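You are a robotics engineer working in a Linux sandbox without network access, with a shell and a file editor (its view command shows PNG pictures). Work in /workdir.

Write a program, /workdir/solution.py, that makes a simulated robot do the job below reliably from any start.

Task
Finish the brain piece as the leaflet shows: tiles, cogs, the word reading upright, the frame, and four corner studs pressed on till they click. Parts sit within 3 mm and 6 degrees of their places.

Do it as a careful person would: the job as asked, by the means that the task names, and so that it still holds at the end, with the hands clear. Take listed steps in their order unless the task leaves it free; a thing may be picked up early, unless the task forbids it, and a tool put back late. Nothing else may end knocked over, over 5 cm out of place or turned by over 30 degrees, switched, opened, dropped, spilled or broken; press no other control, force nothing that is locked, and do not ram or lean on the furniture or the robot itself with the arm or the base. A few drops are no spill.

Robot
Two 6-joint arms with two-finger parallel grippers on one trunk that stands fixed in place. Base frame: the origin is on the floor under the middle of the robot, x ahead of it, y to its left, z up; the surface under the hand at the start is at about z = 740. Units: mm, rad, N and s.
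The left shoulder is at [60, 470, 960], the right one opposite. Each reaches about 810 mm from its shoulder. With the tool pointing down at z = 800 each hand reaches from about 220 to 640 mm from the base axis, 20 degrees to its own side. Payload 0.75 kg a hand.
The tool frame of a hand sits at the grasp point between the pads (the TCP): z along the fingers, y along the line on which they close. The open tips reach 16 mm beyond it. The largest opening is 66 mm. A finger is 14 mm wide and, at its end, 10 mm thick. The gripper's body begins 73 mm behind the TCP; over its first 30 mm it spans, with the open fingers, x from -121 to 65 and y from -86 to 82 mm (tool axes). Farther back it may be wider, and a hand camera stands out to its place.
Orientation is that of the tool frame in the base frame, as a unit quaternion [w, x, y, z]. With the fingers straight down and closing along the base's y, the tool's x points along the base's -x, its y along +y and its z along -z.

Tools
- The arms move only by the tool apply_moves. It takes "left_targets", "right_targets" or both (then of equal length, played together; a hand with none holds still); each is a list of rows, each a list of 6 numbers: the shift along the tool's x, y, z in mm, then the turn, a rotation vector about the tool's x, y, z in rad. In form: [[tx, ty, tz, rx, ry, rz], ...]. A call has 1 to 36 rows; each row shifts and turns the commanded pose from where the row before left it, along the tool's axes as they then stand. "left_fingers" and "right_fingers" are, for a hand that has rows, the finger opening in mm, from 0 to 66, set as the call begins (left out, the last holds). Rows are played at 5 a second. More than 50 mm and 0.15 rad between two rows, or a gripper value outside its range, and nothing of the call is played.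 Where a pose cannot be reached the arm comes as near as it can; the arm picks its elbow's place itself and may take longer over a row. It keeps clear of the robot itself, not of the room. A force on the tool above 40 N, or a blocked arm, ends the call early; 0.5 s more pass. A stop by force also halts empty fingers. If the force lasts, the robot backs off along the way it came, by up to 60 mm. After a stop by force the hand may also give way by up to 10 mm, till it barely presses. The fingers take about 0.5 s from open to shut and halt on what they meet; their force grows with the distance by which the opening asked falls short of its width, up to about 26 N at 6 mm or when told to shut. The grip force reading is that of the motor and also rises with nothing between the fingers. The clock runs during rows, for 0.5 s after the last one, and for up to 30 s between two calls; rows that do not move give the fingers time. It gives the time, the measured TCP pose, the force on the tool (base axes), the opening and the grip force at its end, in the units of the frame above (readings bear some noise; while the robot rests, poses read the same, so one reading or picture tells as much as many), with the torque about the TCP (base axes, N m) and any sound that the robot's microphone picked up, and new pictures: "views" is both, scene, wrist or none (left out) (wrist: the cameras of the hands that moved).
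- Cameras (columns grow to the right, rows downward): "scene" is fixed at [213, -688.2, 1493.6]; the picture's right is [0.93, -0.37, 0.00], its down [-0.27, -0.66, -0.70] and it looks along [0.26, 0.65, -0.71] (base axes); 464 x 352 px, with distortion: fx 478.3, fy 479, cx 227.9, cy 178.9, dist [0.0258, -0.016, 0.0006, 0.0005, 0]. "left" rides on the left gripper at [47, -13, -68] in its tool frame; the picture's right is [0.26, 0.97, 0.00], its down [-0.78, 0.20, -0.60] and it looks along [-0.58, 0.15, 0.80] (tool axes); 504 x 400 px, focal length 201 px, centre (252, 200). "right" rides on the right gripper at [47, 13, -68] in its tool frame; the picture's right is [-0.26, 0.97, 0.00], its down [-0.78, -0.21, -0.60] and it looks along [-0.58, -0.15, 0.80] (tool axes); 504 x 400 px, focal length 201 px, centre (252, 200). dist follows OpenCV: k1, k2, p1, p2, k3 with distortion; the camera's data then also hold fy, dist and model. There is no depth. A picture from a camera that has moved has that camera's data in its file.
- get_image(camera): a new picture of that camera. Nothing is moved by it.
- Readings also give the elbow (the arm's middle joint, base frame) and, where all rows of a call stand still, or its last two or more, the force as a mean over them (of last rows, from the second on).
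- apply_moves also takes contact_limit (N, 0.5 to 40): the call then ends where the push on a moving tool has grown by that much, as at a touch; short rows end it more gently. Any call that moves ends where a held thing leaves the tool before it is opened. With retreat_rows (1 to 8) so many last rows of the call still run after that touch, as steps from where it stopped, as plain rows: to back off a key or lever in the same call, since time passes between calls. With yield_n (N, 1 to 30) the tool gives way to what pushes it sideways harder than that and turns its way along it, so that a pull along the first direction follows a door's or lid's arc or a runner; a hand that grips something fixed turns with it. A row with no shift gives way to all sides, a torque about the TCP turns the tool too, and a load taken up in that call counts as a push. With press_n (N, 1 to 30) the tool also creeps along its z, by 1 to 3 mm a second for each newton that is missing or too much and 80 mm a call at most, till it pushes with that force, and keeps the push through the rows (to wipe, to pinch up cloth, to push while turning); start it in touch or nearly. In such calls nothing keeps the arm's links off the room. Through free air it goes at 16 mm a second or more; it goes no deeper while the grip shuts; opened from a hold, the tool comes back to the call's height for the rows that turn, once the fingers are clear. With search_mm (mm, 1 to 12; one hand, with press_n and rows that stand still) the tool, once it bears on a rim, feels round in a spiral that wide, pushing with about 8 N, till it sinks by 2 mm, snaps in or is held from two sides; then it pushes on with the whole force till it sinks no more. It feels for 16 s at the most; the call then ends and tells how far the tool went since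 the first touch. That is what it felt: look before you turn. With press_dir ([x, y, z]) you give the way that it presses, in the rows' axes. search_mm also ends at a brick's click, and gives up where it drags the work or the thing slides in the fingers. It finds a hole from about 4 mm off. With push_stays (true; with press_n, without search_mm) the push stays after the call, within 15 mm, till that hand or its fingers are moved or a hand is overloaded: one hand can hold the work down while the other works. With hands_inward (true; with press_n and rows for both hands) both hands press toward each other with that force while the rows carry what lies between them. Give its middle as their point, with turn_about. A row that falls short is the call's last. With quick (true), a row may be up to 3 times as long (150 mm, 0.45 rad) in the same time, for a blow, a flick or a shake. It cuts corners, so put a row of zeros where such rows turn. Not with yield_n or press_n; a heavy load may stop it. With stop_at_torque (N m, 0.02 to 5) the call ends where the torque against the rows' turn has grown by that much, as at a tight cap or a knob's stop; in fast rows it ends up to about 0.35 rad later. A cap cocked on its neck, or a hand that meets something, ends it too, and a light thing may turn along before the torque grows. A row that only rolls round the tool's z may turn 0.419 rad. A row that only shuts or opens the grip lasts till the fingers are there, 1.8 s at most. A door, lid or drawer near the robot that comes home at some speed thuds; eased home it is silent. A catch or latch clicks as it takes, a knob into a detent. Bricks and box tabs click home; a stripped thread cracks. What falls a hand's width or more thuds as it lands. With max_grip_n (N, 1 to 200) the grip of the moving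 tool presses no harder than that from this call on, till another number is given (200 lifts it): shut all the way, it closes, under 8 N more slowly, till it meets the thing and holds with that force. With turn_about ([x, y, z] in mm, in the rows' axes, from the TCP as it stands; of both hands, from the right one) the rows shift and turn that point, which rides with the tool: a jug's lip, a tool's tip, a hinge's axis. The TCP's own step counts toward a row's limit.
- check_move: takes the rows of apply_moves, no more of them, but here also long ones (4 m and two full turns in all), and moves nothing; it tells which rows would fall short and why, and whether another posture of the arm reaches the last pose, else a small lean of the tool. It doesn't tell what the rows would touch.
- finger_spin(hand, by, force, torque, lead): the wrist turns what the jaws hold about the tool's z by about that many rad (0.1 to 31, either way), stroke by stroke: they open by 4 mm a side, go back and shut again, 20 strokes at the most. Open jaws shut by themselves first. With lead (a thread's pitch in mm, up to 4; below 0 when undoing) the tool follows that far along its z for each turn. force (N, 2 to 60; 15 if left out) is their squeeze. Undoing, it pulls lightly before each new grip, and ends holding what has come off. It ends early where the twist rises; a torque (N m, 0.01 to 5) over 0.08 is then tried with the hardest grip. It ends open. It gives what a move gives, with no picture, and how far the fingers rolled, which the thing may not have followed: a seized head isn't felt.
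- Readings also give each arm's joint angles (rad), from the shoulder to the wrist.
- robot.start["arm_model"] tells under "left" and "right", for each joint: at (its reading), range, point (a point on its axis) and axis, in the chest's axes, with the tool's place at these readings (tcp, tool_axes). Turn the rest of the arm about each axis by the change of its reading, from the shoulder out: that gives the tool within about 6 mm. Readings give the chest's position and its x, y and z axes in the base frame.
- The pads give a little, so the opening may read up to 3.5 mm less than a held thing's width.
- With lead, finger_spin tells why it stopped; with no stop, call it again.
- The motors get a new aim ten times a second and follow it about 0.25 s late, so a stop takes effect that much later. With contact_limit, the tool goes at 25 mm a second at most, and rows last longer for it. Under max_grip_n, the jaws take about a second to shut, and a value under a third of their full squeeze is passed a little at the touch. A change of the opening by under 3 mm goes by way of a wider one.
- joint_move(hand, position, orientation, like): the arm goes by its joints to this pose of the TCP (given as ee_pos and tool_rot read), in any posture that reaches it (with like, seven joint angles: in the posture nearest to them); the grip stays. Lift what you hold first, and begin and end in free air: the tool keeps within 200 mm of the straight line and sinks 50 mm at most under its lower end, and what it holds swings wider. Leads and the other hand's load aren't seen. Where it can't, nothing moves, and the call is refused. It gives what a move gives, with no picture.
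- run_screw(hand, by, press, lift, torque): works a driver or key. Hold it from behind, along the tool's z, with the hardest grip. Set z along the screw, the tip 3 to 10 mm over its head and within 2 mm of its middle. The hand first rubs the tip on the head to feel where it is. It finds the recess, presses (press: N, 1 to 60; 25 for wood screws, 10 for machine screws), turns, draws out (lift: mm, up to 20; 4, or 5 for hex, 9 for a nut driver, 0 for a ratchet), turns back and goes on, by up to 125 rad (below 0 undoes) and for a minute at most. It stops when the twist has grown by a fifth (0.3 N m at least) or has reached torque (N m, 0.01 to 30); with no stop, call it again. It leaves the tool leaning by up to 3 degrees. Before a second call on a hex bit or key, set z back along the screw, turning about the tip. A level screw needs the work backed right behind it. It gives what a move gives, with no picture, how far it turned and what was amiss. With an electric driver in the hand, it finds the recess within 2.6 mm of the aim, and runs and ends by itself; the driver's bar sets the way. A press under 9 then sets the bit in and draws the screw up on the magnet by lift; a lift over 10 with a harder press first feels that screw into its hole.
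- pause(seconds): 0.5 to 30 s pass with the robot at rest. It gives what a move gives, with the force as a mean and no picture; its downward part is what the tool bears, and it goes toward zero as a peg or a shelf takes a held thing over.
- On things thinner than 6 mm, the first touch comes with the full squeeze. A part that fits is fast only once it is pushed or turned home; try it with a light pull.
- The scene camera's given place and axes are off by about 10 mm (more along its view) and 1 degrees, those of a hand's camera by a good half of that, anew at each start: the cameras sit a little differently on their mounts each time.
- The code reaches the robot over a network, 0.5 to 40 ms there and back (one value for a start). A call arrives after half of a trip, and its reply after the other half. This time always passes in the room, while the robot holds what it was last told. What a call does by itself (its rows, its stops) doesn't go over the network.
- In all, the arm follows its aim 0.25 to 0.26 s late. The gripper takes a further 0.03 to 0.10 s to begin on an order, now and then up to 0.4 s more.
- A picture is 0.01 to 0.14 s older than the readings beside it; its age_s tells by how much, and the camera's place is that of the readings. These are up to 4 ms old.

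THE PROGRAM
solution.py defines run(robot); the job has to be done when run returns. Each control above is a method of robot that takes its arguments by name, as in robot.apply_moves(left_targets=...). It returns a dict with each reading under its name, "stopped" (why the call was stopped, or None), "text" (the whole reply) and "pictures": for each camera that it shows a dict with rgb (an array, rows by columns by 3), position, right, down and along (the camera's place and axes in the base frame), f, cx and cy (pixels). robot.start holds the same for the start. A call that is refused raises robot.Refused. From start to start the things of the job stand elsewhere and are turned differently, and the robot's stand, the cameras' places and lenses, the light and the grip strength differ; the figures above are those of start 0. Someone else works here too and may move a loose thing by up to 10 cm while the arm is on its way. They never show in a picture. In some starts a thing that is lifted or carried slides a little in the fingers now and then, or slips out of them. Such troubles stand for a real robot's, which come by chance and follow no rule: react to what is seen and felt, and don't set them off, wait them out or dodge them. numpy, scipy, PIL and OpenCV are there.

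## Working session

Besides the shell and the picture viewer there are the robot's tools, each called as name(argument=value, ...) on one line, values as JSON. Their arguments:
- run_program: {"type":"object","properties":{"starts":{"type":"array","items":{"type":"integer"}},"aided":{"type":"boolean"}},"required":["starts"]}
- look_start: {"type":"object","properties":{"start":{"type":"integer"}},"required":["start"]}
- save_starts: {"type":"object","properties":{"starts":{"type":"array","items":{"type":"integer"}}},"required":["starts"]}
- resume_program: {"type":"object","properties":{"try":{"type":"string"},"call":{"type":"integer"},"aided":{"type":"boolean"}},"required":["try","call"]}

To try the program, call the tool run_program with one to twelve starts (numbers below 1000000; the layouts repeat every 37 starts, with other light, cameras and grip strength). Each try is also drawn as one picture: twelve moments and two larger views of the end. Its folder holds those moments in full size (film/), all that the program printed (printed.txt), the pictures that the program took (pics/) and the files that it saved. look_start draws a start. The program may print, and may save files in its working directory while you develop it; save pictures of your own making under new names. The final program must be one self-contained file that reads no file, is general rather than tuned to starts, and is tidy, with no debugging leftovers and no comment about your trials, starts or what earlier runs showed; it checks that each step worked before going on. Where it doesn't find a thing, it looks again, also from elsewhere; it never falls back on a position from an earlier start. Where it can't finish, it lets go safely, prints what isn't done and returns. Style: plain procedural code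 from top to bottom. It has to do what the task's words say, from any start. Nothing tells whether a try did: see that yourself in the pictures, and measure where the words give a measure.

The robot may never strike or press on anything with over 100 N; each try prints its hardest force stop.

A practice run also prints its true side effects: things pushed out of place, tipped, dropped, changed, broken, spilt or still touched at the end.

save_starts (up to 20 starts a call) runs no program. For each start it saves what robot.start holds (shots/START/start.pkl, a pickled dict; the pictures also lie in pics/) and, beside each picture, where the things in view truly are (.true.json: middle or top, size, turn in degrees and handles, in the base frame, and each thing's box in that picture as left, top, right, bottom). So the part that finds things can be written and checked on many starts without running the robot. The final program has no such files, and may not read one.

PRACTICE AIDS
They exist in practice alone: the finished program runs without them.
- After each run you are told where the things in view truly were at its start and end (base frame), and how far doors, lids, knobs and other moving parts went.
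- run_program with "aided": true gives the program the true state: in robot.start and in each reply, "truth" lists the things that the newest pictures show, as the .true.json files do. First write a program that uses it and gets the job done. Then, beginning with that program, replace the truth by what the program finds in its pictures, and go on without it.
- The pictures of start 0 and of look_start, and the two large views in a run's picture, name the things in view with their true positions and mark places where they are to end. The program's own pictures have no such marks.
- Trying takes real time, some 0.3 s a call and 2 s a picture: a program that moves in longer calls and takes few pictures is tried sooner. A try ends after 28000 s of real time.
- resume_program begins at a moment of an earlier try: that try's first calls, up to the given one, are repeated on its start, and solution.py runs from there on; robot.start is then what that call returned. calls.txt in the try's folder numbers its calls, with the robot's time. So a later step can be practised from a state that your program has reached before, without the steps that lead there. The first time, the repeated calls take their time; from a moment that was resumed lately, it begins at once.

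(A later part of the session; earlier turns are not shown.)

```bash
cd /workdir && grep -v "lower" runs/029_start131/notes.txt | awk -F'|' '$1>=578 && $1<=640' | cut -c1-260; echo; grep -v "lower" runs/029_start127/notes.txt | awk -F'|' '($1>=262 && $1<=290) || ($1>=396 && $1<=520)' | cut -c1-200 | grep -v "travel\|close\|panel" | head -90
```

```text
581|843|1277   held 0.56 n 21 w 17.8 [ 0.07 -0.07  0.13] [-0.09  0.06  0.23]
581|843|1277   close 0.83 n 61 [-0.41 -0.17  0.87]
581|843|1277   left 1.7 tilt 0.2 [ 1.05 -0.82  1.73]
582|845|1280 HEARD snap
582|845|1280   pressed 6 [328.6   98.34 773.19] push 2.4 [-0.17  3.42  1.83 -0.08 -0.32 -0.03] [ 0.    5.09  1.55 -0.05  0.19 -0.  ]
584|848|1283   travel left 0 [378.02 106.82 864.48]
586|852|1287   panel 0.82 n 346 [-0.01 -0.65 -0.58] [ 0.2   0.04 -0.03] [418.85  13.81]
586|852|1287   check 0.71 n 51 l 0.50 True lift 0.2 [ 0.2   0.27  0.21 -0.01  0.01  0.  ] [0.71 0.6  0.65 0.6  0.62]
586|852|1287 STEP 10 stud
586|852|1288   travel left 0 [310. 400. 980.]
588|858|1291   travel right 0 [487.87  -1.94 838.77]
590|864|1297   inspect stud True 0.82 [531.3  -24.28 754.57] tilt 0 yaw 0 False
590|864|1297   NO PLAN
590|864|1297   SETBACK 1
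590|864|1297   travel right 0 [ 310. -400.  980.]
591|869|1300 ASTRAY right [-4.68 26.18 -9.4   4.09  4.35 -6.97]
608|913|1337   panel 0.92 n 352 [-0.46  1.19  0.11] [ 0.13 -0.03  0.07] [418.76  14.99]
608|913|1339 SURVEY [418.76  14.99] -87.78347000932014 [('stud', '0.91', 418, 242), ('stud', '0.90', 638, -282), ('stud', '0.22', 534, -24)]
608|913|1339   travel right 0 [486.2   -7.19 882.07]
610|920|1345   inspect stud True 0.82 [531.15 -23.89 754.72] tilt 0 yaw 0 False
610|920|1346   NO PLAN
610|920|1346   SETBACK 2
610|920|1346   travel right 0 [ 310. -400.  980.]
628|971|1386   panel 0.90 n 356 [-0.45  0.46  0.16] [ 0.12 -0.17 -0.07] [418.54  14.99]
628|971|1387 SURVEY [418.54  14.99] -87.8555354028775 [('stud', '0.93', 418, 242), ('stud', '0.86', 638, -282), ('stud', '0.13', 534, -24)]
628|971|1387   travel right 0 [486.2   -7.19 882.07]
630|978|1393   inspect stud True 0.86 [531.57 -23.93 754.4 ] tilt 18 yaw -0 True
630|978|1393   plan right final False gap 4 rough True tip 0 lean 21 30 reach 592 493 [ 404.16 -192.69  771.19]
630|978|1393   travel right 0 [540.85 -28.89 820.87]
631|982|1396   hover 0.70 n 24 l 0.50 [ 0.29 -0.49 -0.6 ] [0.03 0.01 0.3 ]
632|983|1398   hover 0.71 n 21 l 0.50 [ 0.71  0.65 -0.82] [0.02 0.   0.12]
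640|990|1405   closed w 17.1 of 22.1 [0.39 0.23 0.2 ] 33.6

264|422|600   held 0.76 n 125 w 23.2 [ 0.28 -0.1   0.12] [-0.08 -0.05  0.12]
264|422|600   left 22.0 tilt 0.7 [-0.33 -0.05 20.97]
273|429|613 STOPPED stopped in row 1 (left hand): the force on the tool passed its limit at 40 N (the readings are from after the stop); the commanded pose is now the measured one
276|431|617   STALLED
277|432|620   held 0.62 n 104 w 23.2 [-0.02 -0.15  0.03] [ 0.21 -0.01  0.25]
277|432|620   left 2.8 tilt 1.2 [-1.25 -0.65  0.78]
277|432|620     feel 0.8 0.012 [ 2.28 12.05 -1.38 -1.27  6.88 -1.25]
280|437|632   held 0.58 n 107 w 23.2 [-0.09 -0.14 -0.04] [0.03 0.04 0.14]
280|437|632   left 1.1 tilt 0.7 [-1.19  0.13 -0.2 ]
283|441|638 ASTRAY left [ -0.1    7.18  31.43   1.   -14.58   4.38]
285|445|643 STOPPED stopped in row 13 (left hand): the force on the tool passed its limit at 40 N (the readings are from after the stop); the commanded pose is now the measured one
285|445|643 ASTRAY left [  24.59 -341.19  556.87   39.39 -523.93  821.92]
286|447|645 STOPPED stopped in row 4 (left hand): the force on the tool passed its limit at 40 N (the readings are from after the stop); the commanded pose is now the measured one
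286|447|645 ASTRAY left [-110.58 -169.59  314.77   63.   -377.21  540.93]
286|447|645   check 0.65 n 244 l 0.50 True lift 0.4 [-0.52 -0.26  0.11  0.15 -0.12  0.1 ] [0.64 0.65 0.65 0.65 0.65]
286|447|645 STEP 6 teal bar
289|454|653   inspect teal bar True 0.83 [470.98 297.24 755.16] tilt 0 yaw 0 False
289|454|654   plan left final True gap 5 rough False tip 0 lean 0 0 reach 409 486 [325.55  63.07 779.2 ]
290|459|658   hover 0.86 n 140 l 0.50 [ 0.53  0.06 -0.34] [-0.02 -0.2  -0.07]
396|601|864   check 0.82 n 211 l 0.50 True lift 0.8 [-0.58 -0.15  0.26 -0.73 -0.2   0.08] [0.81 0.82 0.82 0.81 0.75]
396|601|864 STEP 8 red bar
400|611|874   inspect red bar True 0.91 [ 612.92 -297.71  755.34] tilt 0 yaw 90 False
400|611|874   plan right final True gap 5 rough False tip 0 lean 0 0 reach 568 515 [376.06 -64.42 779.2 ]
401|616|880   hover 0.04 n 139 l 0.50 [-0.92 -0.95 -0.16] [-0.01  0.04  0.62]
401|616|880   SETBACK 1
403|622|888   inspect red bar False 0.15 [ 615.02 -289.43  755.83] tilt 0 yaw 90 False
403|622|888   SETBACK 2
421|670|934 SURVEY [414.83  24.47] -178.78021052139061 [('red bar', '0.86', 590, -244), ('stud', '0.93', 388, -326), ('stud', '0.91', 300, -132), ('stud', '0.88', 564, 74), ('stud', '0.86', 316, 220)]
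423|677|940   inspect red bar True 0.93 [ 588.07 -243.17  755.11] tilt 0 yaw 90 False
423|677|940   plan right final True gap 5 rough False tip 0 lean 5 5 reach 561 516 [361.62 -64.68 779.31]
424|681|944   hover 0.90 n 141 l 0.50 [-0.55  0.01  0.46] [ 0.   -0.23 -0.1 ]
425|682|946   hover 0.91 n 141 l 0.50 [ 0.03 -0.13 -0.54] [ 0.05 -0.14  0.03]
434|690|955 ASTRAY right [ -1.57 -27.85  20.42   2.05 -10.22  -4.16]
434|690|955   held 0.90 n 131 w 22.6 [-0.55 -0.02  0.16] [ 0.1  -0.14 -0.16]
436|696|963   held 0.87 n 132 w 22.6 [-0.31  0.01 -0.05] [-0.07  0.12  0.03]
448|706|976   held 0.88 n 174 w 22.6 [ 0.02 -0.52 -0.16] [-0.04  0.15 -0.6 ]
448|706|976   left 19.1 tilt 0.7 [ 1.79  0.54 17.84]
448|706|976     feel 0.8 0.012 [ 3.45  1.48  1.72 -0.76  7.17  4.04]
451|710|985   held 0.85 n 173 w 22.6 [-0.04 -1.1  -0.13] [-0.1   0.12 -1.09]
451|710|985   left 13.5 tilt 1.5 [-0.75 -0.59 11.37]
454|713|991   held 0.87 n 130 w 22.6 [-0.29 -0.02 -0.04] [0.   0.06 0.04]
454|713|991   left 12.7 tilt 1.4 [-0.35 -0.23 10.55]
454|713|991     feel 0.8 0.012 [ 1.69  1.73  2.24  1.65 -3.04  6.05]
458|718|1002   held 0.84 n 155 w 22.6 [ 0.24 -1.3   0.12] [-0.04 -0.25 -0.97]
458|718|1002   left 10.2 tilt 3.0 [0.46 0.01 5.03]
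458|718|1002     feel -0.8 0.016 [-0.86  4.6   0.36 -0.38  1.3   0.19]
460|722|1011   held 0.85 n 148 w 22.6 [ 0.12 -0.71  0.08] [-0.04 -0.09 -0.64]
460|722|1011   left 10.3 tilt 3.6 [ 0.46 -0.06  4.17]
460|722|1011     feel 1.8 0.020 [ 4.32 -5.54 -3.53  1.99  0.8   4.58]
462|726|1019   held 0.85 n 117 w 22.6 [-0.07  0.01 -0.01] [-0.01 -0.01  0.02]
462|726|1019   left 10.2 tilt 3.5 [0.61 0.   4.08]
462|726|1019     feel -1.8 0.022 [-2.64 -1.01 -6.63 -1.    2.05 -2.03]
466|731|1029   held 0.79 n 119 w 22.6 [-0.05  0.28  0.03] [0.01 0.06 0.08]
466|731|1029   left 10.0 tilt 3.4 [0.96 0.06 4.08]
466|731|1029     feel 0.5 0.026 [ 2.23  0.31 -6.11  1.37  3.22  1.7 ]
468|735|1037   held 0.82 n 118 w 22.6 [-0.09 -0.03 -0.01] [ 0.03  0.02 -0.16]
468|735|1037   left 9.8 tilt 3.3 [0.51 0.2  4.  ]
471|741|1046   held 0.89 n 176 w 22.6 [ 0.1  -0.   -0.02] [-0.03 -0.04  0.01]
482|749|1058   held 0.86 n 173 w 22.6 [ 0.09  0.02 -0.02] [ 0.01  0.03 -0.04]
482|749|1058   left 14.4 tilt 0.5 [-0.5   0.03 13.74]
486|752|1065   held 0.86 n 164 w 22.6 [-0.02 -0.18 -0.03] [-0.   -0.02 -0.13]
486|752|1065   left 9.9 tilt 0.3 [0.5  0.36 9.61]
486|752|1065     feel 0.8 0.012 [ 1.88 -1.58 -1.82 -2.43  2.26  3.57]
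490|758|1079   held 0.85 n 157 w 22.6 [ 0.04 -0.28  0.02] [-0.06  0.02 -0.36]
490|758|1079   left 9.9 tilt 0.8 [1.5  1.37 8.71]
490|758|1079     feel -0.8 0.016 [-1.14 -1.75 -1.23 -0.1   9.2   2.  ]
494|763|1091   held 0.83 n 156 w 22.6 [-0.05 -1.24  0.01] [-0.01  0.03 -1.3 ]
494|763|1092   left 10.4 tilt 1.8 [1.64 1.57 7.21]
494|763|1092     feel 1.8 0.020 [ 3.93  1.55 -2.41 -0.09  9.61  7.8 ]
498|769|1104   slid? 0.55 -> 0.84
498|769|1104   held 0.84 n 118 w 22.6 [-0.   -1.65  0.03] [ 0.03  0.12 -1.91]
498|769|1104   left 10.3 tilt 3.4 [0.31 0.22 4.48]
498|769|1104     feel -1.8 0.022 [-3.35 -3.87  1.32  0.66  2.11 -2.62]
500|773|1111   held 0.82 n 117 w 22.6 [-0.21 -0.03  0.12] [-0.01 -0.11 -0.08]
500|773|1111   left 10.0 tilt 3.3 [0.33 0.27 4.31]
500|773|1111     feel 0.5 0.026 [ 1.04 -0.78 -8.43 -0.31  2.03  0.72]
502|776|1119   held 0.83 n 152 w 22.6 [0.05 0.1  0.16] [-0.04 -0.18 -0.1 ]
502|776|1119   left 10.1 tilt 3.3 [1.07 0.27 4.39]
507|787|1132   check 0.85 n 332 l 0.50 False lift 9.0 [ 0.94  1.99  4.98  6.71 -1.48  0.24] [0.57 0.84 0.85 0.84 0.84]
507|787|1132   SETBACK 3
507|787|1132   plan right final True gap 5 rough False tip 0 lean 8 5 reach 517 538 [386.86 -57.13 779.31]
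508|792|1137   hover 0.71 n 159 l 0.50 [-0.25 -0.43  0.19] [-0.04 -0.46 -0.08]
509|794|1139   hover 0.80 n 118 l 0.50 [ 0.32 -0.11 -0.24] [ 0.12 -0.26 -0.04]
519|803|1150   held 0.92 n 111 w 23.0 [-0.21  0.16  0.08] [0.98 0.07 0.3 ]
520|806|1153   held 0.88 n 112 w 23.0 [-0.17 -0.01 -0.03] [-0.05  0.05  0.04]
```

```bash
cd /workdir && cat dev/stops.py; python3 dev/stops.py 029 2>&1 | tail -20; awk -F'|' '$1>=248 && $1<=287' runs/029_start127/notes.txt | cut -c1-170 | grep -v "held\|close"; cat src/20_arm.py | sed -n 1,298p | grep -n "def \|MOST_REACH"
```

```text
import pickle, sys, glob, numpy as np
sys.path.insert(0,'dev')
from core import *
np.set_printoptions(suppress=True,precision=1,linewidth=220)
def load(p):
    out=[]
    with open(p,'rb') as f:
        while True:
            try: out.append(pickle.load(f))
            except Exception: return out
for d in sorted(sum([glob.glob('runs/%s_start*'%a) for a in sys.argv[1:]],[])):
    L=load(d+'/log.pkl')
    for i,(n,a,r) in enumerate(L):
        if r.get('stopped') and 'force' in r['stopped']:
            h='left' if 'left_targets' in a else 'right'
            p=L[i-1][2]; t0,t1=read_pose(p,h),read_pose(r,h)
            rows=np.array(a[h+'_targets']); k=int(r['stopped'].split('row ')[1].split()[0])
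            print(d[5:],i+1,h[0],'from',t0[:3,3],'reach %.0f'%wrist_reach(h,t0),'at',t1[:3,3],'reach %.0f'%wrist_reach(h,t1),'F',np.array(r[h+'_force']),'row',k,'/',len(rows),'step %.0f %.2f'%(np.linalg.norm(rows[k-1,:3]),np.linalg.norm(rows[k-1,3:])),'J',backward(h,t1)/DEG, r.get('heard'))
029_start126 97 r from [542.4 -40.1 808.8] reach 591 at [542.4 -38.6 827.4] reach 590 F [11.4 15.2  0.2] row 8 / 11 step 6 0.00 J [ 49.3  61.9 -52.7 -27.5  66.5  57.8] None
029_start127 273 l from [499.4   8.  775.6] reach 586 at [500.1   7.6 775.3] reach 587 F [ 17.3 -15.5   0.3] row 1 / 1 step 3 0.00 J [ -42.5   63.9  -49.6  -14.5   61.5 -124.6] None
029_start127 285 l from [504.4   4.3 828.7] reach 592 at [485.3  64.1 892.4] reach 594 F [-18.   17.9  -3.5] row 13 / 22 step 9 0.12 J [-45.9  54.5 -55.5   6.5  88.6 -60.5] None
029_start127 286 l from [485.3  64.1 892.4] reach 594 at [481.4  53.5 915.4] reach 592 F [-8.7  9.2 -0.2] row 4 / 12 step 10 0.11 J [-47.4  51.6 -54.    8.2  86.7 -54. ] None
248|402|573     lower 0.6 push -0.9 [-0.29 -1.23] -0.11 [-0.44  2.27 -0.11  0.06 -0.06  0.01] tilt 0.4
251|406|578   travel left 0 [500.73  11.5  830.15]
252|411|586   slid? 0.42 -> 0.63
252|411|586   panel 0.94 n 146 [-0.28 -0.45 -0.44] [-0.12  0.17 -0.07] [412.13  26.1 ]
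252|411|586   travel left 0 [500.78  10.18 830.9 ]
253|414|590   panel 0.94 n 147 [-0.28  0.05 -0.15] [-0.11  0.12  0.02] [411.99  26.26]
253|414|590     lower 28.6 push -0.5 [1.63 0.34] 0.18 [-0.17  2.4   1.2  -0.1  -0.33 -0.01] tilt 0.2
254|414|591     lower 24.6 push -0.4 [1.41 0.1 ] 0.14 [-0.41  2.42  0.2  -0.07 -0.4   0.01] tilt 0.4
255|415|592     lower 18.7 push -0.3 [ 2.54 -0.1 ] 0.21 [ 0.62  2.43 -1.07 -0.06 -0.38  0.01] tilt 0.7
256|416|592     lower 14.7 push 0.3 [1.03 0.13] -0.02 [-0.7   2.75 -0.84  0.09 -0.41  0.05] tilt 0.5
257|417|593     lower 14.8 push -0.4 [-1.57 -0.29] -0.21 [-0.54  2.34  1.29  0.04 -0.4   0.07] tilt 0.2
258|418|594     lower 9.2 push 0.0 [-0.16 -0.22] -0.17 [-0.27  2.58 -0.17  0.04 -0.43  0.02] tilt 0.3
259|418|595     lower 8.7 push 0.3 [-1.3   0.01] -0.21 [-0.3   2.78  1.01 -0.03 -0.38  0.03] tilt 0.0
260|419|596     lower 3.1 push -1.1 [0.12 0.17] -0.10 [ 0.02  1.91 -1.97  0.09  0.43  0.06] tilt 0.5
261|420|596     lower 1.8 push -0.9 [-0.38  0.22] 0.01 [-0.06  2.05  1.94  0.01 -0.45  0.01] tilt 0.5
262|420|597     lower 1.4 push 0.3 [-0.25  0.21] 0.01 [ 0.05  2.8   0.09  0.04 -0.05  0.04] tilt 0.5
263|421|598     lower 0.6 push -0.1 [-0.09  0.22] 0.16 [-0.24  2.52  0.66 -0.01 -0.41  0.01] tilt 0.5
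264|422|600   left 22.0 tilt 0.7 [-0.33 -0.05 20.97]
264|422|600     lower 22.0 push -0.2 [-0.24  0.26] 0.07 [ 0.14  2.45  0.64 -0.04 -0.4  -0.02] tilt 0.7
265|423|601     lower 19.0 push 0.1 [0.19 0.34] 0.31 [-0.57  2.69 -0.45 -0.06 -0.3   0.04] tilt 0.7
266|424|602     lower 15.5 push 0.4 [0.12 0.16] 0.33 [-0.01  2.88 -1.07 -0.04 -0.34  0.04] tilt 0.7
267|424|604     lower 14.5 push -0.7 [-0.73  0.19] 0.27 [ 0.14  2.16 -0.33  0.05  0.    0.02] tilt 0.7
268|425|605     lower 11.5 push 0.7 [0.   0.57] 0.23 [-0.99  3.03 -0.52  0.12 -0.35  0.06] tilt 0.7
269|426|606     lower 11.0 push 1.5 [-1.02  0.2 ] 0.17 [-0.65  3.57  2.17  0.04 -0.52  0.14] tilt 0.7
270|427|607     lower 6.2 push -0.4 [-0.73  0.47] 0.23 [-0.84  2.35 -1.74  0.05  0.35  0.06] tilt 0.9
271|427|609     lower 5.1 push 0.8 [-1.27  0.05] 0.09 [-0.52  3.1   2.32 -0.01 -0.54  0.04] tilt 0.7
272|428|611     lower 2.3 push 0.9 [-0.27  0.73] 0.14 [-0.45  3.16 -0.6  -0.04 -0.34 -0.01] tilt 0.9
273|429|613 STOPPED stopped in row 1 (left hand): the force on the tool passed its limit at 40 N (the readings are from after the stop); the commanded pose is now the mea
273|429|613     lower 2.0 push -3.9 [-1.14  0.47] 0.16 [-0.15  0.09  1.81  0.11 -0.26 -0.02] tilt 0.9
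274|430|614     lower 2.1 push -3.0 [-1.22  0.4 ] 0.16 [-0.11  0.68 -0.36  0.12  0.1  -0.01] tilt 0.9
275|431|616     lower 2.1 push -1.4 [-1.16  0.42] 0.19 [-0.2   1.74  0.15  0.1  -0.25  0.05] tilt 1.0
276|431|617     lower 2.1 push -0.7 [-1.43  0.34] 0.17 [-0.21  2.15  0.22  0.09 -0.45  0.04] tilt 0.9
276|431|617   STALLED
277|432|620   left 2.8 tilt 1.2 [-1.25 -0.65  0.78]
277|432|620     feel 0.8 0.012 [ 2.28 12.05 -1.38 -1.27  6.88 -1.25]
278|435|627     lower 1.3 push -0.5 [-3.02  0.76] -0.12 [ 0.5   2.3  -0.95 -0.06  0.5  -0.02] tilt 0.7
279|436|629     lower 1.2 push 2.1 [-3.09  0.69] -0.12 [ 0.13  3.93  1.96 -0.21 -0.48 -0.02] tilt 0.7
280|437|632   left 1.1 tilt 0.7 [-1.19  0.13 -0.2 ]
283|441|638 ASTRAY left [ -0.1    7.18  31.43   1.   -14.58   4.38]
284|442|640   travel left 0 [493.79  82.23 927.24]
285|445|643 STOPPED stopped in row 13 (left hand): the force on the tool passed its limit at 40 N (the readings are from after the stop); the commanded pose is now the me
285|445|643 ASTRAY left [  24.59 -341.19  556.87   39.39 -523.93  821.92]
286|447|645 STOPPED stopped in row 4 (left hand): the force on the tool passed its limit at 40 N (the readings are from after the stop); the commanded pose is now the mea
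286|447|645 ASTRAY left [-110.58 -169.59  314.77   63.   -377.21  540.93]
286|447|645   panel 0.71 n 388 [ 0.22  0.08 -0.22] [ 0.13 -0.03 -0.03] [414.4   24.47]
286|447|645   check 0.65 n 244 l 0.50 True lift 0.4 [-0.52 -0.26  0.11  0.15 -0.12  0.1 ] [0.64 0.65 0.65 0.65 0.65]
286|447|645 STEP 6 teal bar
287|448|647   travel left 0 [517.41 281.85 920.  ]
7:EASY_REACH, MOST_REACH = 565.0, 604.0
18:def shoulder(hand):
22:def azimuth(hand, place):
27:def forward(hand, joints, longer=(0, 0)):
36:def wrist_of(hand, tools):
40:def wrist_reach(hand, tools):
44:def backward(hand, tools):
59:def true_tool(hand, joints, errors):
70:def camera_mount(hand, errors):
74:def joints_for(job, hand, tool):
83:def tool_now(job, hand):
87:def read_pose(reply, hand):
93:def take_readings(job, reply):
104:def reset_aim(job, hand):
122:def send(job, hand, aims, opening=None, look=False, **options):
154:def follow(job, hand, path, rest=2, **options):
173:def glide(hand, start, end, stride=35.0):
192:def move(job, hand, tools, stride=35.0, **options):
212:def joint_slopes(job, hand, point):
219:def joint_torques(job, hand):
225:def torques_for(job, hand, point, force):
230:def push_of(job, hand):
235:def turn_joints(job, hand, steps, **options):
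241:def bear(job, hand, torques, parts=(1,)):
247:def fine_step(job, hand, point, offset, yaw):
254:def remaining(job, hand, carried, goal):
260:def lower(job, hand, carried, goal, stride, free=0.0, slant=np.zeros(2)):
287:def feel(job, hand, carried, goal, aside, swing):
```

run_program(starts=[135,136,137,138,139,140,141,142,143,144,145,146], aided=true)

```text
start 135: the program ran to its end; ended at 1009 s after 663 calls; force stops 0; side effects: none; picture: runs/030_start135/film.png
truly, at the start (base frame, mm): mounted brain panel middle [463.0, 90.0, 764.0], turned -179.0 degrees; teal flower tile middle [513.0, 326.0, 754.0], turned -167.0 degrees; red flower tile middle [303.0, -242.0, 748.0], turned -106.0 degrees; large cog middle [481.0, 250.0, 750.0], turned 149.0 degrees; small cog middle [505.0, -225.0, 750.0], turned 103.0 degrees; word block middle [608.0, -36.0, 753.0], turned 157.0 degrees; teal frame bar middle [624.0, 146.0, 755.0], turned -96.0 degrees; red frame bar middle [557.0, -195.0, 755.0], turned -90.0 degrees; teal frame bar middle [386.0, 383.0, 755.0], turned -84.0 degrees; red frame bar middle [698.0, -210.0, 753.0], turned -7.0 degrees; corner stud middle [603.0, 463.0, 748.0], turned 173.0 degrees; corner stud middle [480.0, 447.0, 751.0], turned 123.0 degrees; corner stud middle [300.0, -62.0, 748.0], turned 128.0 degrees; corner stud middle [311.0, 18.0, 748.0], turned -92.0 degrees; gray project board middle [492.0, 50.0, 743.0], turned -90.0 degrees
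truly, at the end (base frame, mm): mounted brain panel middle [467.0, 85.0, 764.0], turned 180.0 degrees; teal flower tile middle [429.0, 42.0, 761.0], turned 90.0 degrees; red flower tile middle [427.0, 109.0, 761.0], turned 90.0 degrees; large cog middle [514.0, 132.0, 765.0], turned 129.0 degrees; small cog middle [522.0, 89.0, 765.0], turned -141.0 degrees; word block middle [445.0, 143.0, 758.0], turned 180.0 degrees; teal frame bar middle [555.0, 85.0, 765.0], turned 90.0 degrees; red frame bar middle [467.0, 174.0, 765.0], turned 0.0 degrees; teal frame bar middle [378.0, 86.0, 765.0], turned -90.0 degrees; red frame bar middle [467.0, -3.0, 765.0], turned 0.0 degrees; corner stud middle [379.0, -3.0, 782.0], turned 159.0 degrees; corner stud middle [555.0, 173.0, 782.0], turned 164.0 degrees; corner stud middle [379.0, 173.0, 782.0], turned 144.0 degrees; corner stud middle [555.0, -3.0, 782.0], turned -92.0 degrees; gray project board middle [492.0, 50.0, 743.0], turned -90.0 degrees

start 136: the program ran to its end; ended at 920 s after 600 calls; force stops 0; side effects: none; picture: runs/030_start136/film.png
truly, at the start (base frame, mm): mounted brain panel middle [452.0, -50.0, 764.0], turned -90.0 degrees; teal flower tile middle [300.0, 12.0, 748.0], turned -85.0 degrees; red flower tile middle [434.0, -218.0, 754.0], turned -7.0 degrees; large cog middle [435.0, 91.0, 750.0], turned -92.0 degrees; small cog middle [735.0, -311.0, 744.0], turned -90.0 degrees; word block middle [418.0, -321.0, 753.0], turned 22.0 degrees; teal frame bar middle [521.0, 186.0, 755.0], turned -3.0 degrees; red frame bar middle [529.0, -376.0, 755.0], turned -100.0 degrees; teal frame bar middle [563.0, 262.0, 755.0], turned -3.0 degrees; red frame bar middle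 [615.0, -295.0, 755.0], turned -90.0 degrees; corner stud middle [614.0, 397.0, 748.0], turned -123.0 degrees; corner stud middle [631.0, 75.0, 754.0], turned 17.0 degrees; corner stud middle [631.0, -168.0, 754.0], turned 72.0 degrees; corner stud middle [593.0, -150.0, 754.0], turned -101.0 degrees; gray project board middle [492.0, -50.0, 743.0], turned -90.0 degrees; brain piece leaflet middle [762.0, -50.0, 873.0], turned -90.0 degrees
truly, at the end (base frame, mm): mounted brain panel middle [466.0, -50.0, 764.0], turned -90.0 degrees; teal flower tile middle [510.0, -87.0, 761.0], turned -180.0 degrees; red flower tile middle [444.0, -90.0, 761.0], turned 90.0 degrees; large cog middle [419.0, -3.0, 765.0], turned -90.0 degrees; small cog middle [462.0, 5.0, 765.0], turned -131.0 degrees; word block middle [409.0, -72.0, 758.0], turned -90.0 degrees; teal frame bar middle [466.0, 38.0, 765.0], turned -180.0 degrees; red frame bar middle [554.0, -50.0, 765.0], turned -90.0 degrees; teal frame bar middle [466.0, -138.0, 765.0], turned -180.0 degrees; red frame bar middle [378.0, -49.0, 765.0], turned -90.0 degrees; corner stud middle [555.0, -137.0, 782.0], turned 147.0 degrees; corner stud middle [378.0, 38.0, 782.0], turned -103.0 degrees; corner stud middle [379.0, -138.0, 782.0], turned 88.0 degrees; corner stud middle [554.0, 39.0, 782.0], turned -40.0 degrees; gray project board middle [492.0, -50.0, 743.0], turned -90.0 degrees; brain piece leaflet middle [762.0, -50.0, 873.0], turned -90.0 degrees
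truly, parts that move: door lever turns from 0 (shut) to 40 (open) degrees: -0 at the start, -0 to -0 on the way, -0 at the end

start 137: the program ran to its end; ended at 917 s after 582 calls; force stops 0; side effects: none; picture: runs/030_start137/film.png
truly, at the start (base frame, mm): mounted brain panel middle [452.0, -50.0, 764.0], turned -90.0 degrees; teal flower tile middle [295.0, -157.0, 748.0], turned -148.0 degrees; red flower tile middle [469.0, -373.0, 754.0], turned 33.0 degrees; large cog middle [507.0, 163.0, 750.0], turned -11.0 degrees; small cog middle [352.0, -282.0, 750.0], turned -21.0 degrees; word block middle [602.0, -77.0, 753.0], turned -62.0 degrees; teal frame bar middle [472.0, 245.0, 755.0], turned 0.0 degrees; red frame bar middle [557.0, -295.0, 755.0], turned -90.0 degrees; teal frame bar middle [461.0, 393.0, 749.0], turned 20.0 degrees; red frame bar middle [696.0, -330.0, 753.0], turned 24.0 degrees; corner stud middle [304.0, 61.0, 748.0], turned 10.0 degrees; corner stud middle [319.0, 3.0, 748.0], turned -55.0 degrees; corner stud middle [517.0, -347.0, 754.0], turned -155.0 degrees; corner stud middle [521.0, -296.0, 754.0], turned -88.0 degrees; gray project board middle [492.0, -50.0, 743.0], turned -90.0 degrees
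truly, at the end (base frame, mm): mounted brain panel middle [460.0, -45.0, 764.0], turned -89.0 degrees; teal flower tile middle [504.0, -81.0, 761.0], turned -179.0 degrees; red flower tile middle [438.0, -86.0, 761.0], turned 91.0 degrees; large cog middle [412.0, 1.0, 765.0], turned -12.0 degrees; small cog middle [455.0, 10.0, 765.0], turned 30.0 degrees; word block middle [403.0, -68.0, 758.0], turned -89.0 degrees; teal frame bar middle [458.0, 44.0, 765.0], turned -179.0 degrees; red frame bar middle [372.0, -47.0, 765.0], turned -89.0 degrees; teal frame bar middle [462.0, -134.0, 765.0], turned -179.0 degrees; red frame bar middle [549.0, -43.0, 765.0], turned 91.0 degrees; corner stud middle [547.0, 45.0, 782.0], turned 25.0 degrees; corner stud middle [371.0, 41.0, 782.0], turned -129.0 degrees; corner stud middle [550.0, -131.0, 782.0], turned -139.0 degrees; corner stud middle [374.0, -135.0, 782.0], turned -58.0 degrees; gray project board middle [492.0, -50.0, 743.0], turned -90.0 degrees
The left arm was stopped: stopped in row 9 (left hand): the held thing left the tool; the commanded pose is now the measured one

start 138: the program ran to its end; ended at 948 s after 632 calls; force stops 0; side effects: none; picture: runs/030_start138/film.png
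truly, at the start (base frame, mm): mounted brain panel middle [452.0, -100.0, 764.0], turned -90.0 degrees; teal flower tile middle [618.0, 35.0, 754.0], turned -85.0 degrees; red flower tile middle [560.0, -399.0, 754.0], turned 62.0 degrees; large cog middle [538.0, 121.0, 750.0], turned 158.0 degrees; small cog middle [501.0, -387.0, 750.0], turned 145.0 degrees; word block middle [497.0, -228.0, 753.0], turned -9.0 degrees; teal frame bar middle [304.0, 155.0, 749.0], turned 92.0 degrees; red frame bar middle [472.0, -324.0, 755.0], turned -179.0 degrees; teal frame bar middle [576.0, 243.0, 755.0], turned 43.0 degrees; red frame bar middle [615.0, -345.0, 755.0], turned -90.0 degrees; corner stud middle [357.0, 84.0, 754.0], turned 56.0 degrees; corner stud middle [433.0, 70.0, 754.0], turned -92.0 degrees; corner stud middle [303.0, -41.0, 748.0], turned -102.0 degrees; corner stud middle [439.0, -256.0, 754.0], turned -10.0 degrees; gray project board middle [492.0, -100.0, 743.0], turned -90.0 degrees
truly, at the end (base frame, mm): mounted brain panel middle [458.0, -98.0, 764.0], turned -90.0 degrees; teal flower tile middle [501.0, -135.0, 761.0], turned 0.0 degrees; red flower tile middle [435.0, -138.0, 761.0], turned 90.0 degrees; large cog middle [411.0, -52.0, 765.0], turned 168.0 degrees; small cog middle [453.0, -43.0, 765.0], turned -169.0 degrees; word block middle [401.0, -121.0, 758.0], turned -90.0 degrees; teal frame bar middle [457.0, -10.0, 765.0], turned 0.0 degrees; red frame bar middle [369.0, -98.0, 765.0], turned -90.0 degrees; teal frame bar middle [459.0, -186.0, 765.0], turned -180.0 degrees; red frame bar middle [546.0, -97.0, 765.0], turned -90.0 degrees; corner stud middle [547.0, -185.0, 782.0], turned 26.0 degrees; corner stud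 middle [545.0, -9.0, 782.0], turned -112.0 degrees; corner stud middle [369.0, -11.0, 782.0], turned -117.0 degrees; corner stud middle [371.0, -187.0, 782.0], turned 7.0 degrees; gray project board middle [492.0, -100.0, 743.0], turned -90.0 degrees

start 139: the program ran to its end; ended at 949 s after 620 calls; force stops 0; side effects: none; picture: runs/030_start139/film.png
truly, at the start (base frame, mm): mounted brain panel middle [452.0, 50.0, 764.0], turned -90.0 degrees; teal flower tile middle [637.0, 303.0, 754.0], turned -46.0 degrees; red flower tile middle [303.0, 46.0, 748.0], turned 158.0 degrees; large cog middle [615.0, 223.0, 750.0], turned 176.0 degrees; small cog middle [358.0, -168.0, 750.0], turned -175.0 degrees; word block middle [593.0, 118.0, 753.0], turned 80.0 degrees; teal frame bar middle [455.0, 260.0, 755.0], turned 169.0 degrees; red frame bar middle [398.0, -243.0, 755.0], turned -176.0 degrees; teal frame bar middle [404.0, 490.0, 749.0], turned -4.0 degrees; red frame bar middle [615.0, -195.0, 755.0], turned -90.0 degrees; corner stud middle [474.0, 386.0, 754.0], turned 4.0 degrees; corner stud middle [301.0, 215.0, 748.0], turned 80.0 degrees; corner stud middle [573.0, -166.0, 754.0], turned 156.0 degrees; corner stud middle [541.0, -112.0, 754.0], turned 97.0 degrees; gray project board middle [492.0, 50.0, 743.0], turned -90.0 degrees
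truly, at the end (base frame, mm): mounted brain panel middle [456.0, 50.0, 764.0], turned -91.0 degrees; teal flower tile middle [498.0, 13.0, 761.0], turned -91.0 degrees; red flower tile middle [432.0, 10.0, 761.0], turned 89.0 degrees; large cog middle [410.0, 97.0, 765.0], turned -168.0 degrees; small cog middle [453.0, 105.0, 765.0], turned 68.0 degrees; word block middle [398.0, 29.0, 758.0], turned -91.0 degrees; teal frame bar middle [457.0, 139.0, 765.0], turned -1.0 degrees; red frame bar middle [368.0, 51.0, 765.0], turned -91.0 degrees; teal frame bar middle [455.0, -38.0, 765.0], turned 179.0 degrees; red frame bar middle [544.0, 49.0, 765.0], turned -91.0 degrees; corner stud middle [543.0, -39.0, 782.0], turned 98.0 degrees; corner stud middle [369.0, 139.0, 782.0], turned 164.0 degrees; corner stud middle [367.0, -37.0, 782.0], turned -130.0 degrees; corner stud middle [545.0, 137.0, 782.0], turned 157.0 degrees; gray project board middle [492.0, 50.0, 743.0], turned -90.0 degrees
The left arm was stopped: stopped in row 3 (left hand): the held thing left the tool; the commanded pose is now the measured one

start 140: the program ran to its end; ended at 848 s after 559 calls; force stops 0; side effects: none; picture: runs/030_start140/film.png
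truly, at the start (base frame, mm): mounted brain panel middle [391.0, 0.0, 764.0], turned 94.0 degrees; teal flower tile middle [621.0, 345.0, 754.0], turned -116.0 degrees; red flower tile middle [313.0, -221.0, 748.0], turned -59.0 degrees; large cog middle [575.0, 277.0, 750.0], turned -139.0 degrees; small cog middle [493.0, -137.0, 750.0], turned -169.0 degrees; word block middle [607.0, 124.0, 753.0], turned 7.0 degrees; teal frame bar middle [472.0, 345.0, 755.0], turned 0.0 degrees; red frame bar middle [455.0, -284.0, 755.0], turned -28.0 degrees; teal frame bar middle [455.0, 444.0, 755.0], turned -151.0 degrees; red frame bar middle [619.0, -293.0, 755.0], turned 85.0 degrees; corner stud middle [325.0, 187.0, 751.0], turned -128.0 degrees; corner stud middle [477.0, 268.0, 754.0], turned 85.0 degrees; corner stud middle [580.0, 28.0, 754.0], turned 14.0 degrees; corner stud middle [352.0, -177.0, 754.0], turned -123.0 degrees; gray project board middle [492.0, 50.0, 743.0], turned -90.0 degrees
truly, at the end (base frame, mm): mounted brain panel middle [389.0, 0.0, 764.0], turned 93.0 degrees; teal flower tile middle [345.0, 35.0, 761.0], turned -178.0 degrees; red flower tile middle [411.0, 41.0, 761.0], turned 3.0 degrees; large cog middle [438.0, -46.0, 765.0], turned -138.0 degrees; small cog middle [396.0, -55.0, 765.0], turned -148.0 degrees; word block middle [447.0, 24.0, 758.0], turned 93.0 degrees; teal frame bar middle [393.0, -89.0, 765.0], turned -177.0 degrees; red frame bar middle [478.0, 4.0, 765.0], turned 92.0 degrees; teal frame bar middle [386.0, 88.0, 765.0], turned -177.0 degrees; red frame bar middle [302.0, -4.0, 765.0], turned 92.0 degrees; corner stud middle [298.0, 83.0, 782.0], turned -171.0 degrees; corner stud middle [481.0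, -84.0, 782.0], turned 2.0 degrees; corner stud middle [306.0, -92.0, 782.0], turned -105.0 degrees; gray project board middle [492.0, 50.0, 743.0], turned -90.0 degrees

start 141: the program ran to its end; ended at 1006 s after 664 calls; force stops 0; side effects: none; picture: runs/030_start141/film.png
truly, at the start (base frame, mm): mounted brain panel middle [360.0, -69.0, 764.0], turned -4.0 degrees; teal flower tile middle [347.0, 110.0, 754.0], turned -13.0 degrees; red flower tile middle [576.0, -141.0, 754.0], turned -136.0 degrees; large cog middle [502.0, 258.0, 750.0], turned 155.0 degrees; small cog middle [381.0, -395.0, 750.0], turned 174.0 degrees; word block middle [519.0, -6.0, 753.0], turned 74.0 degrees; teal frame bar middle [506.0, 168.0, 755.0], turned -1.0 degrees; red frame bar middle [526.0, -446.0, 755.0], turned 145.0 degrees; teal frame bar middle [359.0, 300.0, 754.0], turned 162.0 degrees; red frame bar middle [620.0, -355.0, 753.0], turned -180.0 degrees; corner stud middle [249.0, 140.0, 748.0], turned 29.0 degrees; corner stud middle [562.0, 38.0, 754.0], turned -20.0 degrees; corner stud middle [565.0, -76.0, 754.0], turned 177.0 degrees; corner stud middle [356.0, -323.0, 754.0], turned -106.0 degrees; gray project board middle [428.0, -99.0, 743.0], turned -92.0 degrees; brain piece leaflet middle [712.0, -100.0, 873.0], turned -90.0 degrees
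truly, at the end (base frame, mm): mounted brain panel middle [354.0, -62.0, 764.0], turned -5.0 degrees; teal flower tile middle [395.0, -23.0, 761.0], turned -95.0 degrees; red flower tile middle [393.0, -89.0, 761.0], turned -95.0 degrees; large cog middle [304.0, -106.0, 765.0], turned 124.0 degrees; small cog middle [299.0, -62.0, 765.0], turned -126.0 degrees; word block middle [371.0, -122.0, 758.0], turned -5.0 degrees; teal frame bar middle [266.0, -55.0, 765.0], turned -95.0 degrees; red frame bar middle [361.0, 26.0, 765.0], turned 175.0 degrees; teal frame bar middle [442.0, -69.0, 765.0], turned -95.0 degrees; red frame bar middle [348.0, -150.0, 765.0], turned 175.0 degrees; corner stud middle [274.0, 33.0, 782.0], turned -43.0 degrees; corner stud middle [449.0, 19.0, 782.0], turned -26.0 degrees; corner stud middle [435.0, -157.0, 782.0], turned 171.0 degrees; corner stud middle [259.0, -143.0, 782.0], turned -81.0 degrees; gray project board middle [428.0, -98.0, 743.0], turned -92.0 degrees; brain piece leaflet middle [712.0, -100.0, 873.0], turned -90.0 degrees

start 142: the program ran to its end; ended at 1066 s after 676 calls; force stops 0; side effects: none; picture: runs/030_start142/film.png
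truly, at the start (base frame, mm): mounted brain panel middle [391.0, -138.0, 764.0], turned -1.0 degrees; teal flower tile middle [516.0, 293.0, 748.0], turned 110.0 degrees; red flower tile middle [340.0, -323.0, 754.0], turned 154.0 degrees; large cog middle [398.0, 313.0, 744.0], turned 85.0 degrees; small cog middle [386.0, -332.0, 750.0], turned 53.0 degrees; word block middle [434.0, 31.0, 753.0], turned -144.0 degrees; teal frame bar middle [472.0, 145.0, 755.0], turned 0.0 degrees; red frame bar middle [478.0, -491.0, 755.0], turned -43.0 degrees; teal frame bar middle [472.0, 200.0, 755.0], turned 0.0 degrees; red frame bar middle [615.0, -395.0, 755.0], turned -90.0 degrees; corner stud middle [302.0, 36.0, 748.0], turned 142.0 degrees; corner stud middle [301.0, 141.0, 748.0], turned -80.0 degrees; corner stud middle [552.0, -121.0, 754.0], turned 29.0 degrees; corner stud middle [574.0, -243.0, 754.0], turned -178.0 degrees; gray project board middle [492.0, -150.0, 743.0], turned -90.0 degrees
truly, at the end (base frame, mm): mounted brain panel middle [402.0, -139.0, 764.0], turned -2.0 degrees; teal flower tile middle [440.0, -98.0, 761.0], turned 88.0 degrees; red flower tile middle [441.0, -164.0, 761.0], turned 88.0 degrees; large cog middle [353.0, -185.0, 765.0], turned 178.0 degrees; small cog middle [347.0, -142.0, 765.0], turned 79.0 degrees; word block middle [421.0, -198.0, 758.0], turned -2.0 degrees; teal frame bar middle [314.0, -136.0, 765.0], turned -92.0 degrees; red frame bar middle [405.0, -51.0, 765.0], turned -2.0 degrees; teal frame bar middle [490.0, -143.0, 765.0], turned -92.0 degrees; red frame bar middle [399.0, -228.0, 765.0], turned 178.0 degrees; corner stud middle [311.0, -224.0, 782.0], turned 125.0 degrees; corner stud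 middle [317.0, -48.0, 782.0], turned -97.0 degrees; corner stud middle [493.0, -55.0, 782.0], turned 72.0 degrees; corner stud middle [487.0, -230.0, 782.0], turned -136.0 degrees; gray project board middle [492.0, -150.0, 743.0], turned -90.0 degrees

start 143: the program ran to its end; ended at 900 s after 603 calls; force stops 0; side effects: none; picture: runs/030_start143/film.png
truly, at the start (base frame, mm): mounted brain panel middle [452.0, -50.0, 764.0], turned -90.0 degrees; teal flower tile middle [369.0, 156.0, 754.0], turned 21.0 degrees; red flower tile middle [568.0, -209.0, 754.0], turned 154.0 degrees; large cog middle [474.0, 211.0, 750.0], turned -174.0 degrees; small cog middle [294.0, -128.0, 744.0], turned 44.0 degrees; word block middle [651.0, 200.0, 753.0], turned 24.0 degrees; teal frame bar middle [345.0, 281.0, 755.0], turned 64.0 degrees; red frame bar middle [529.0, -354.0, 755.0], turned 115.0 degrees; teal frame bar middle [549.0, 335.0, 755.0], turned 166.0 degrees; red frame bar middle [609.0, -355.0, 755.0], turned 91.0 degrees; corner stud middle [634.0, 61.0, 754.0], turned -153.0 degrees; corner stud middle [558.0, 140.0, 754.0], turned 80.0 degrees; corner stud middle [436.0, -287.0, 754.0], turned 163.0 degrees; corner stud middle [318.0, -212.0, 748.0], turned -23.0 degrees; gray project board middle [492.0, -50.0, 743.0], turned -90.0 degrees
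truly, at the end (base frame, mm): mounted brain panel middle [458.0, -50.0, 764.0], turned -90.0 degrees; teal flower tile middle [501.0, -88.0, 761.0], turned 0.0 degrees; red flower tile middle [435.0, -91.0, 761.0], turned 90.0 degrees; large cog middle [410.0, -3.0, 765.0], turned -167.0 degrees; small cog middle [453.0, 5.0, 765.0], turned 30.0 degrees; word block middle [400.0, -72.0, 758.0], turned -89.0 degrees; teal frame bar middle [457.0, 38.0, 765.0], turned 0.0 degrees; red frame bar middle [369.0, -50.0, 765.0], turned -90.0 degrees; teal frame bar middle [458.0, -138.0, 765.0], turned 0.0 degrees; red frame bar middle [546.0, -50.0, 765.0], turned 90.0 degrees; corner stud middle [546.0, 38.0, 782.0], turned -167.0 degrees; corner stud middle [370.0, 37.0, 782.0], turned 66.0 degrees; corner stud middle [546.0, -138.0, 782.0], turned 165.0 degrees; corner stud middle [370.0, -139.0, 782.0], turned -75.0 degrees; gray project board middle [492.0, -50.0, 743.0], turned -90.0 degrees

start 144: the program ran to its end; ended at 874 s after 576 calls; force stops 0; side effects: none; picture: runs/030_start144/film.png
truly, at the start (base frame, mm): mounted brain panel middle [402.0, 0.0, 764.0], turned -90.0 degrees; teal flower tile middle [470.0, 173.0, 754.0], turned -92.0 degrees; red flower tile middle [531.0, 111.0, 754.0], turned 100.0 degrees; large cog middle [482.0, 422.0, 744.0], turned -163.0 degrees; small cog middle [361.0, -224.0, 750.0], turned 68.0 degrees; word block middle [580.0, -184.0, 753.0], turned 97.0 degrees; teal frame bar middle [545.0, 280.0, 755.0], turned -169.0 degrees; red frame bar middle [507.0, -245.0, 755.0], turned -90.0 degrees; teal frame bar middle [422.0, 350.0, 755.0], turned 0.0 degrees; red frame bar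 middle [610.0, -315.0, 754.0], turned -130.0 degrees; corner stud middle [267.0, 205.0, 748.0], turned -129.0 degrees; corner stud middle [541.0, -92.0, 754.0], turned -31.0 degrees; corner stud middle [332.0, -305.0, 754.0], turned 172.0 degrees; corner stud middle [440.0, -250.0, 754.0], turned -70.0 degrees; gray project board middle [442.0, 0.0, 743.0], turned -90.0 degrees
truly, at the end (base frame, mm): mounted brain panel middle [405.0, 2.0, 764.0], turned -90.0 degrees; teal flower tile middle [447.0, -35.0, 761.0], turned 180.0 degrees; red flower tile middle [381.0, -38.0, 761.0], turned 90.0 degrees; large cog middle [358.0, 49.0, 765.0], turned -142.0 degrees; small cog middle [401.0, 57.0, 765.0], turned 71.0 degrees; word block middle [347.0, -19.0, 758.0], turned -90.0 degrees; teal frame bar middle [405.0, 90.0, 765.0], turned 0.0 degrees; red frame bar middle [316.0, 2.0, 765.0], turned -90.0 degrees; teal frame bar middle [405.0, -86.0, 765.0], turned 180.0 degrees; red frame bar middle [492.0, 2.0, 765.0], turned -90.0 degrees; corner stud middle [317.0, 91.0, 782.0], turned 126.0 degrees; corner stud middle [493.0, 90.0, 782.0], turned 44.0 degrees; corner stud middle [492.0, -86.0, 782.0], turned -173.0 degrees; corner stud middle [316.0, -85.0, 782.0], turned -56.0 degrees; gray project board middle [442.0, 0.0, 743.0], turned -90.0 degrees

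start 145: the program ran to its end; ended at 848 s after 571 calls; force stops 1, the hardest at 40 N; side effects: none; picture: runs/030_start145/film.png
truly, at the start (base frame, mm): mounted brain panel middle [452.0, -50.0, 764.0], turned -90.0 degrees; teal flower tile middle [572.0, 257.0, 754.0], turned -153.0 degrees; red flower tile middle [443.0, -210.0, 754.0], turned 110.0 degrees; large cog middle [369.0, 228.0, 750.0], turned -152.0 degrees; small cog middle [488.0, -261.0, 750.0], turned -103.0 degrees; word block middle [577.0, 94.0, 753.0], turned -176.0 degrees; teal frame bar middle [522.0, 395.0, 749.0], turned -171.0 degrees; red frame bar middle [554.0, -285.0, 755.0], turned -99.0 degrees; teal frame bar middle [472.0, 300.0, 755.0], turned 0.0 degrees; red frame bar middle [615.0, -295.0, 755.0], turned -90.0 degrees; corner stud middle [417.0, 154.0, 754.0], turned 175.0 degrees; corner stud middle [313.0, 67.0, 748.0], turned 87.0 degrees; corner stud middle [295.0, -301.0, 748.0], turned 58.0 degrees; corner stud middle [612.0, -154.0, 754.0], turned -99.0 degrees; gray project board middle [492.0, -50.0, 743.0], turned -90.0 degrees
truly, at the end (base frame, mm): mounted brain panel middle [453.0, -48.0, 764.0], turned -90.0 degrees; teal flower tile middle [496.0, -85.0, 761.0], turned 90.0 degrees; red flower tile middle [430.0, -88.0, 761.0], turned 180.0 degrees; large cog middle [406.0, 0.0, 765.0], turned -141.0 degrees; small cog middle [449.0, 7.0, 765.0], turned -91.0 degrees; word block middle [395.0, -69.0, 758.0], turned -90.0 degrees; teal frame bar middle [453.0, -136.0, 765.0], turned 0.0 degrees; red frame bar middle [364.0, -48.0, 765.0], turned -90.0 degrees; teal frame bar middle [453.0, 40.0, 765.0], turned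 -180.0 degrees; red frame bar middle [542.0, -48.0, 765.0], turned -90.0 degrees; corner stud middle [541.0, 40.0, 782.0], turned 175.0 degrees; corner stud middle [365.0, 40.0, 782.0], turned 29.0 degrees; corner stud middle [365.0, -136.0, 782.0], turned 72.0 degrees; corner stud middle [541.0, -136.0, 782.0], turned -98.0 degrees; gray project board middle [492.0, -50.0, 743.0], turned -90.0 degrees
The left arm was stopped: stopped in row 1 (left hand): the force on the tool passed its limit at 40 N (the readings are from after the stop); the commanded pose is now the measured one

start 146: the program ran to its end; ended at 709 s after 279 calls; force stops 0; side effects: none; picture: runs/030_start146/film.png
truly, at the start (base frame, mm): mounted brain panel middle [444.0, -133.0, 764.0], turned 175.0 degrees; teal flower tile middle [379.0, 232.0, 754.0], turned -118.0 degrees; red flower tile middle [370.0, -406.0, 754.0], turned 95.0 degrees; large cog middle [452.0, 297.0, 749.0], turned 85.0 degrees; small cog middle [607.0, 5.0, 750.0], turned -155.0 degrees; word block middle [446.0, -290.0, 753.0], turned 161.0 degrees; teal frame bar middle [540.0, 176.0, 755.0], turned 16.0 degrees; red frame bar middle [537.0, -421.0, 755.0], turned 108.0 degrees; teal frame bar middle [302.0, 4.0, 749.0], turned -92.0 degrees; red frame bar middle [615.0, -345.0, 755.0], turned -90.0 degrees; corner stud middle [407.0, 168.0, 754.0], turned -173.0 degrees; corner stud middle [344.0, 118.0, 754.0], turned 22.0 degrees; corner stud middle [602.0, -222.0, 754.0], turned -1.0 degrees; corner stud middle [421.0, -429.0, 754.0], turned -42.0 degrees; gray project board middle [492.0, -100.0, 743.0], turned -90.0 degrees
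truly, at the end (base frame, mm): mounted brain panel middle [444.0, -133.0, 764.0], turned 175.0 degrees; teal flower tile middle [379.0, 232.0, 754.0], turned -118.0 degrees; red flower tile middle [375.0, -264.0, 755.0], turned -119.0 degrees; large cog middle [452.0, 297.0, 749.0], turned 85.0 degrees; small cog middle [607.0, 5.0, 750.0], turned -155.0 degrees; word block middle [446.0, -290.0, 753.0], turned 161.0 degrees; teal frame bar middle [540.0, 176.0, 755.0], turned 16.0 degrees; red frame bar middle [537.0, -421.0, 755.0], turned 108.0 degrees; teal frame bar middle [302.0, 4.0, 749.0], turned -92.0 degrees; red frame bar middle [615.0, -345.0, 755.0], turned -90.0 degrees; corner stud middle [407.0, 168.0, 754.0], turned -173.0 degrees; corner stud middle [344.0, 118.0, 754.0], turned 22.0 degrees; corner stud middle [602.0, -222.0, 754.0], turned -1.0 degrees; corner stud middle [421.0, -429.0, 754.0], turned -42.0 degrees; gray project board middle [492.0, -100.0, 743.0], turned -90.0 degrees
Not done: red tile
Not done: teal tile
Not done: small cog
Not done: large cog
Not done: word
Not done: teal bar
Not done: teal bar
Not done: red bar
Not done: red bar
Not done: stud
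Not done: stud
Not done: stud
Not done: stud
```

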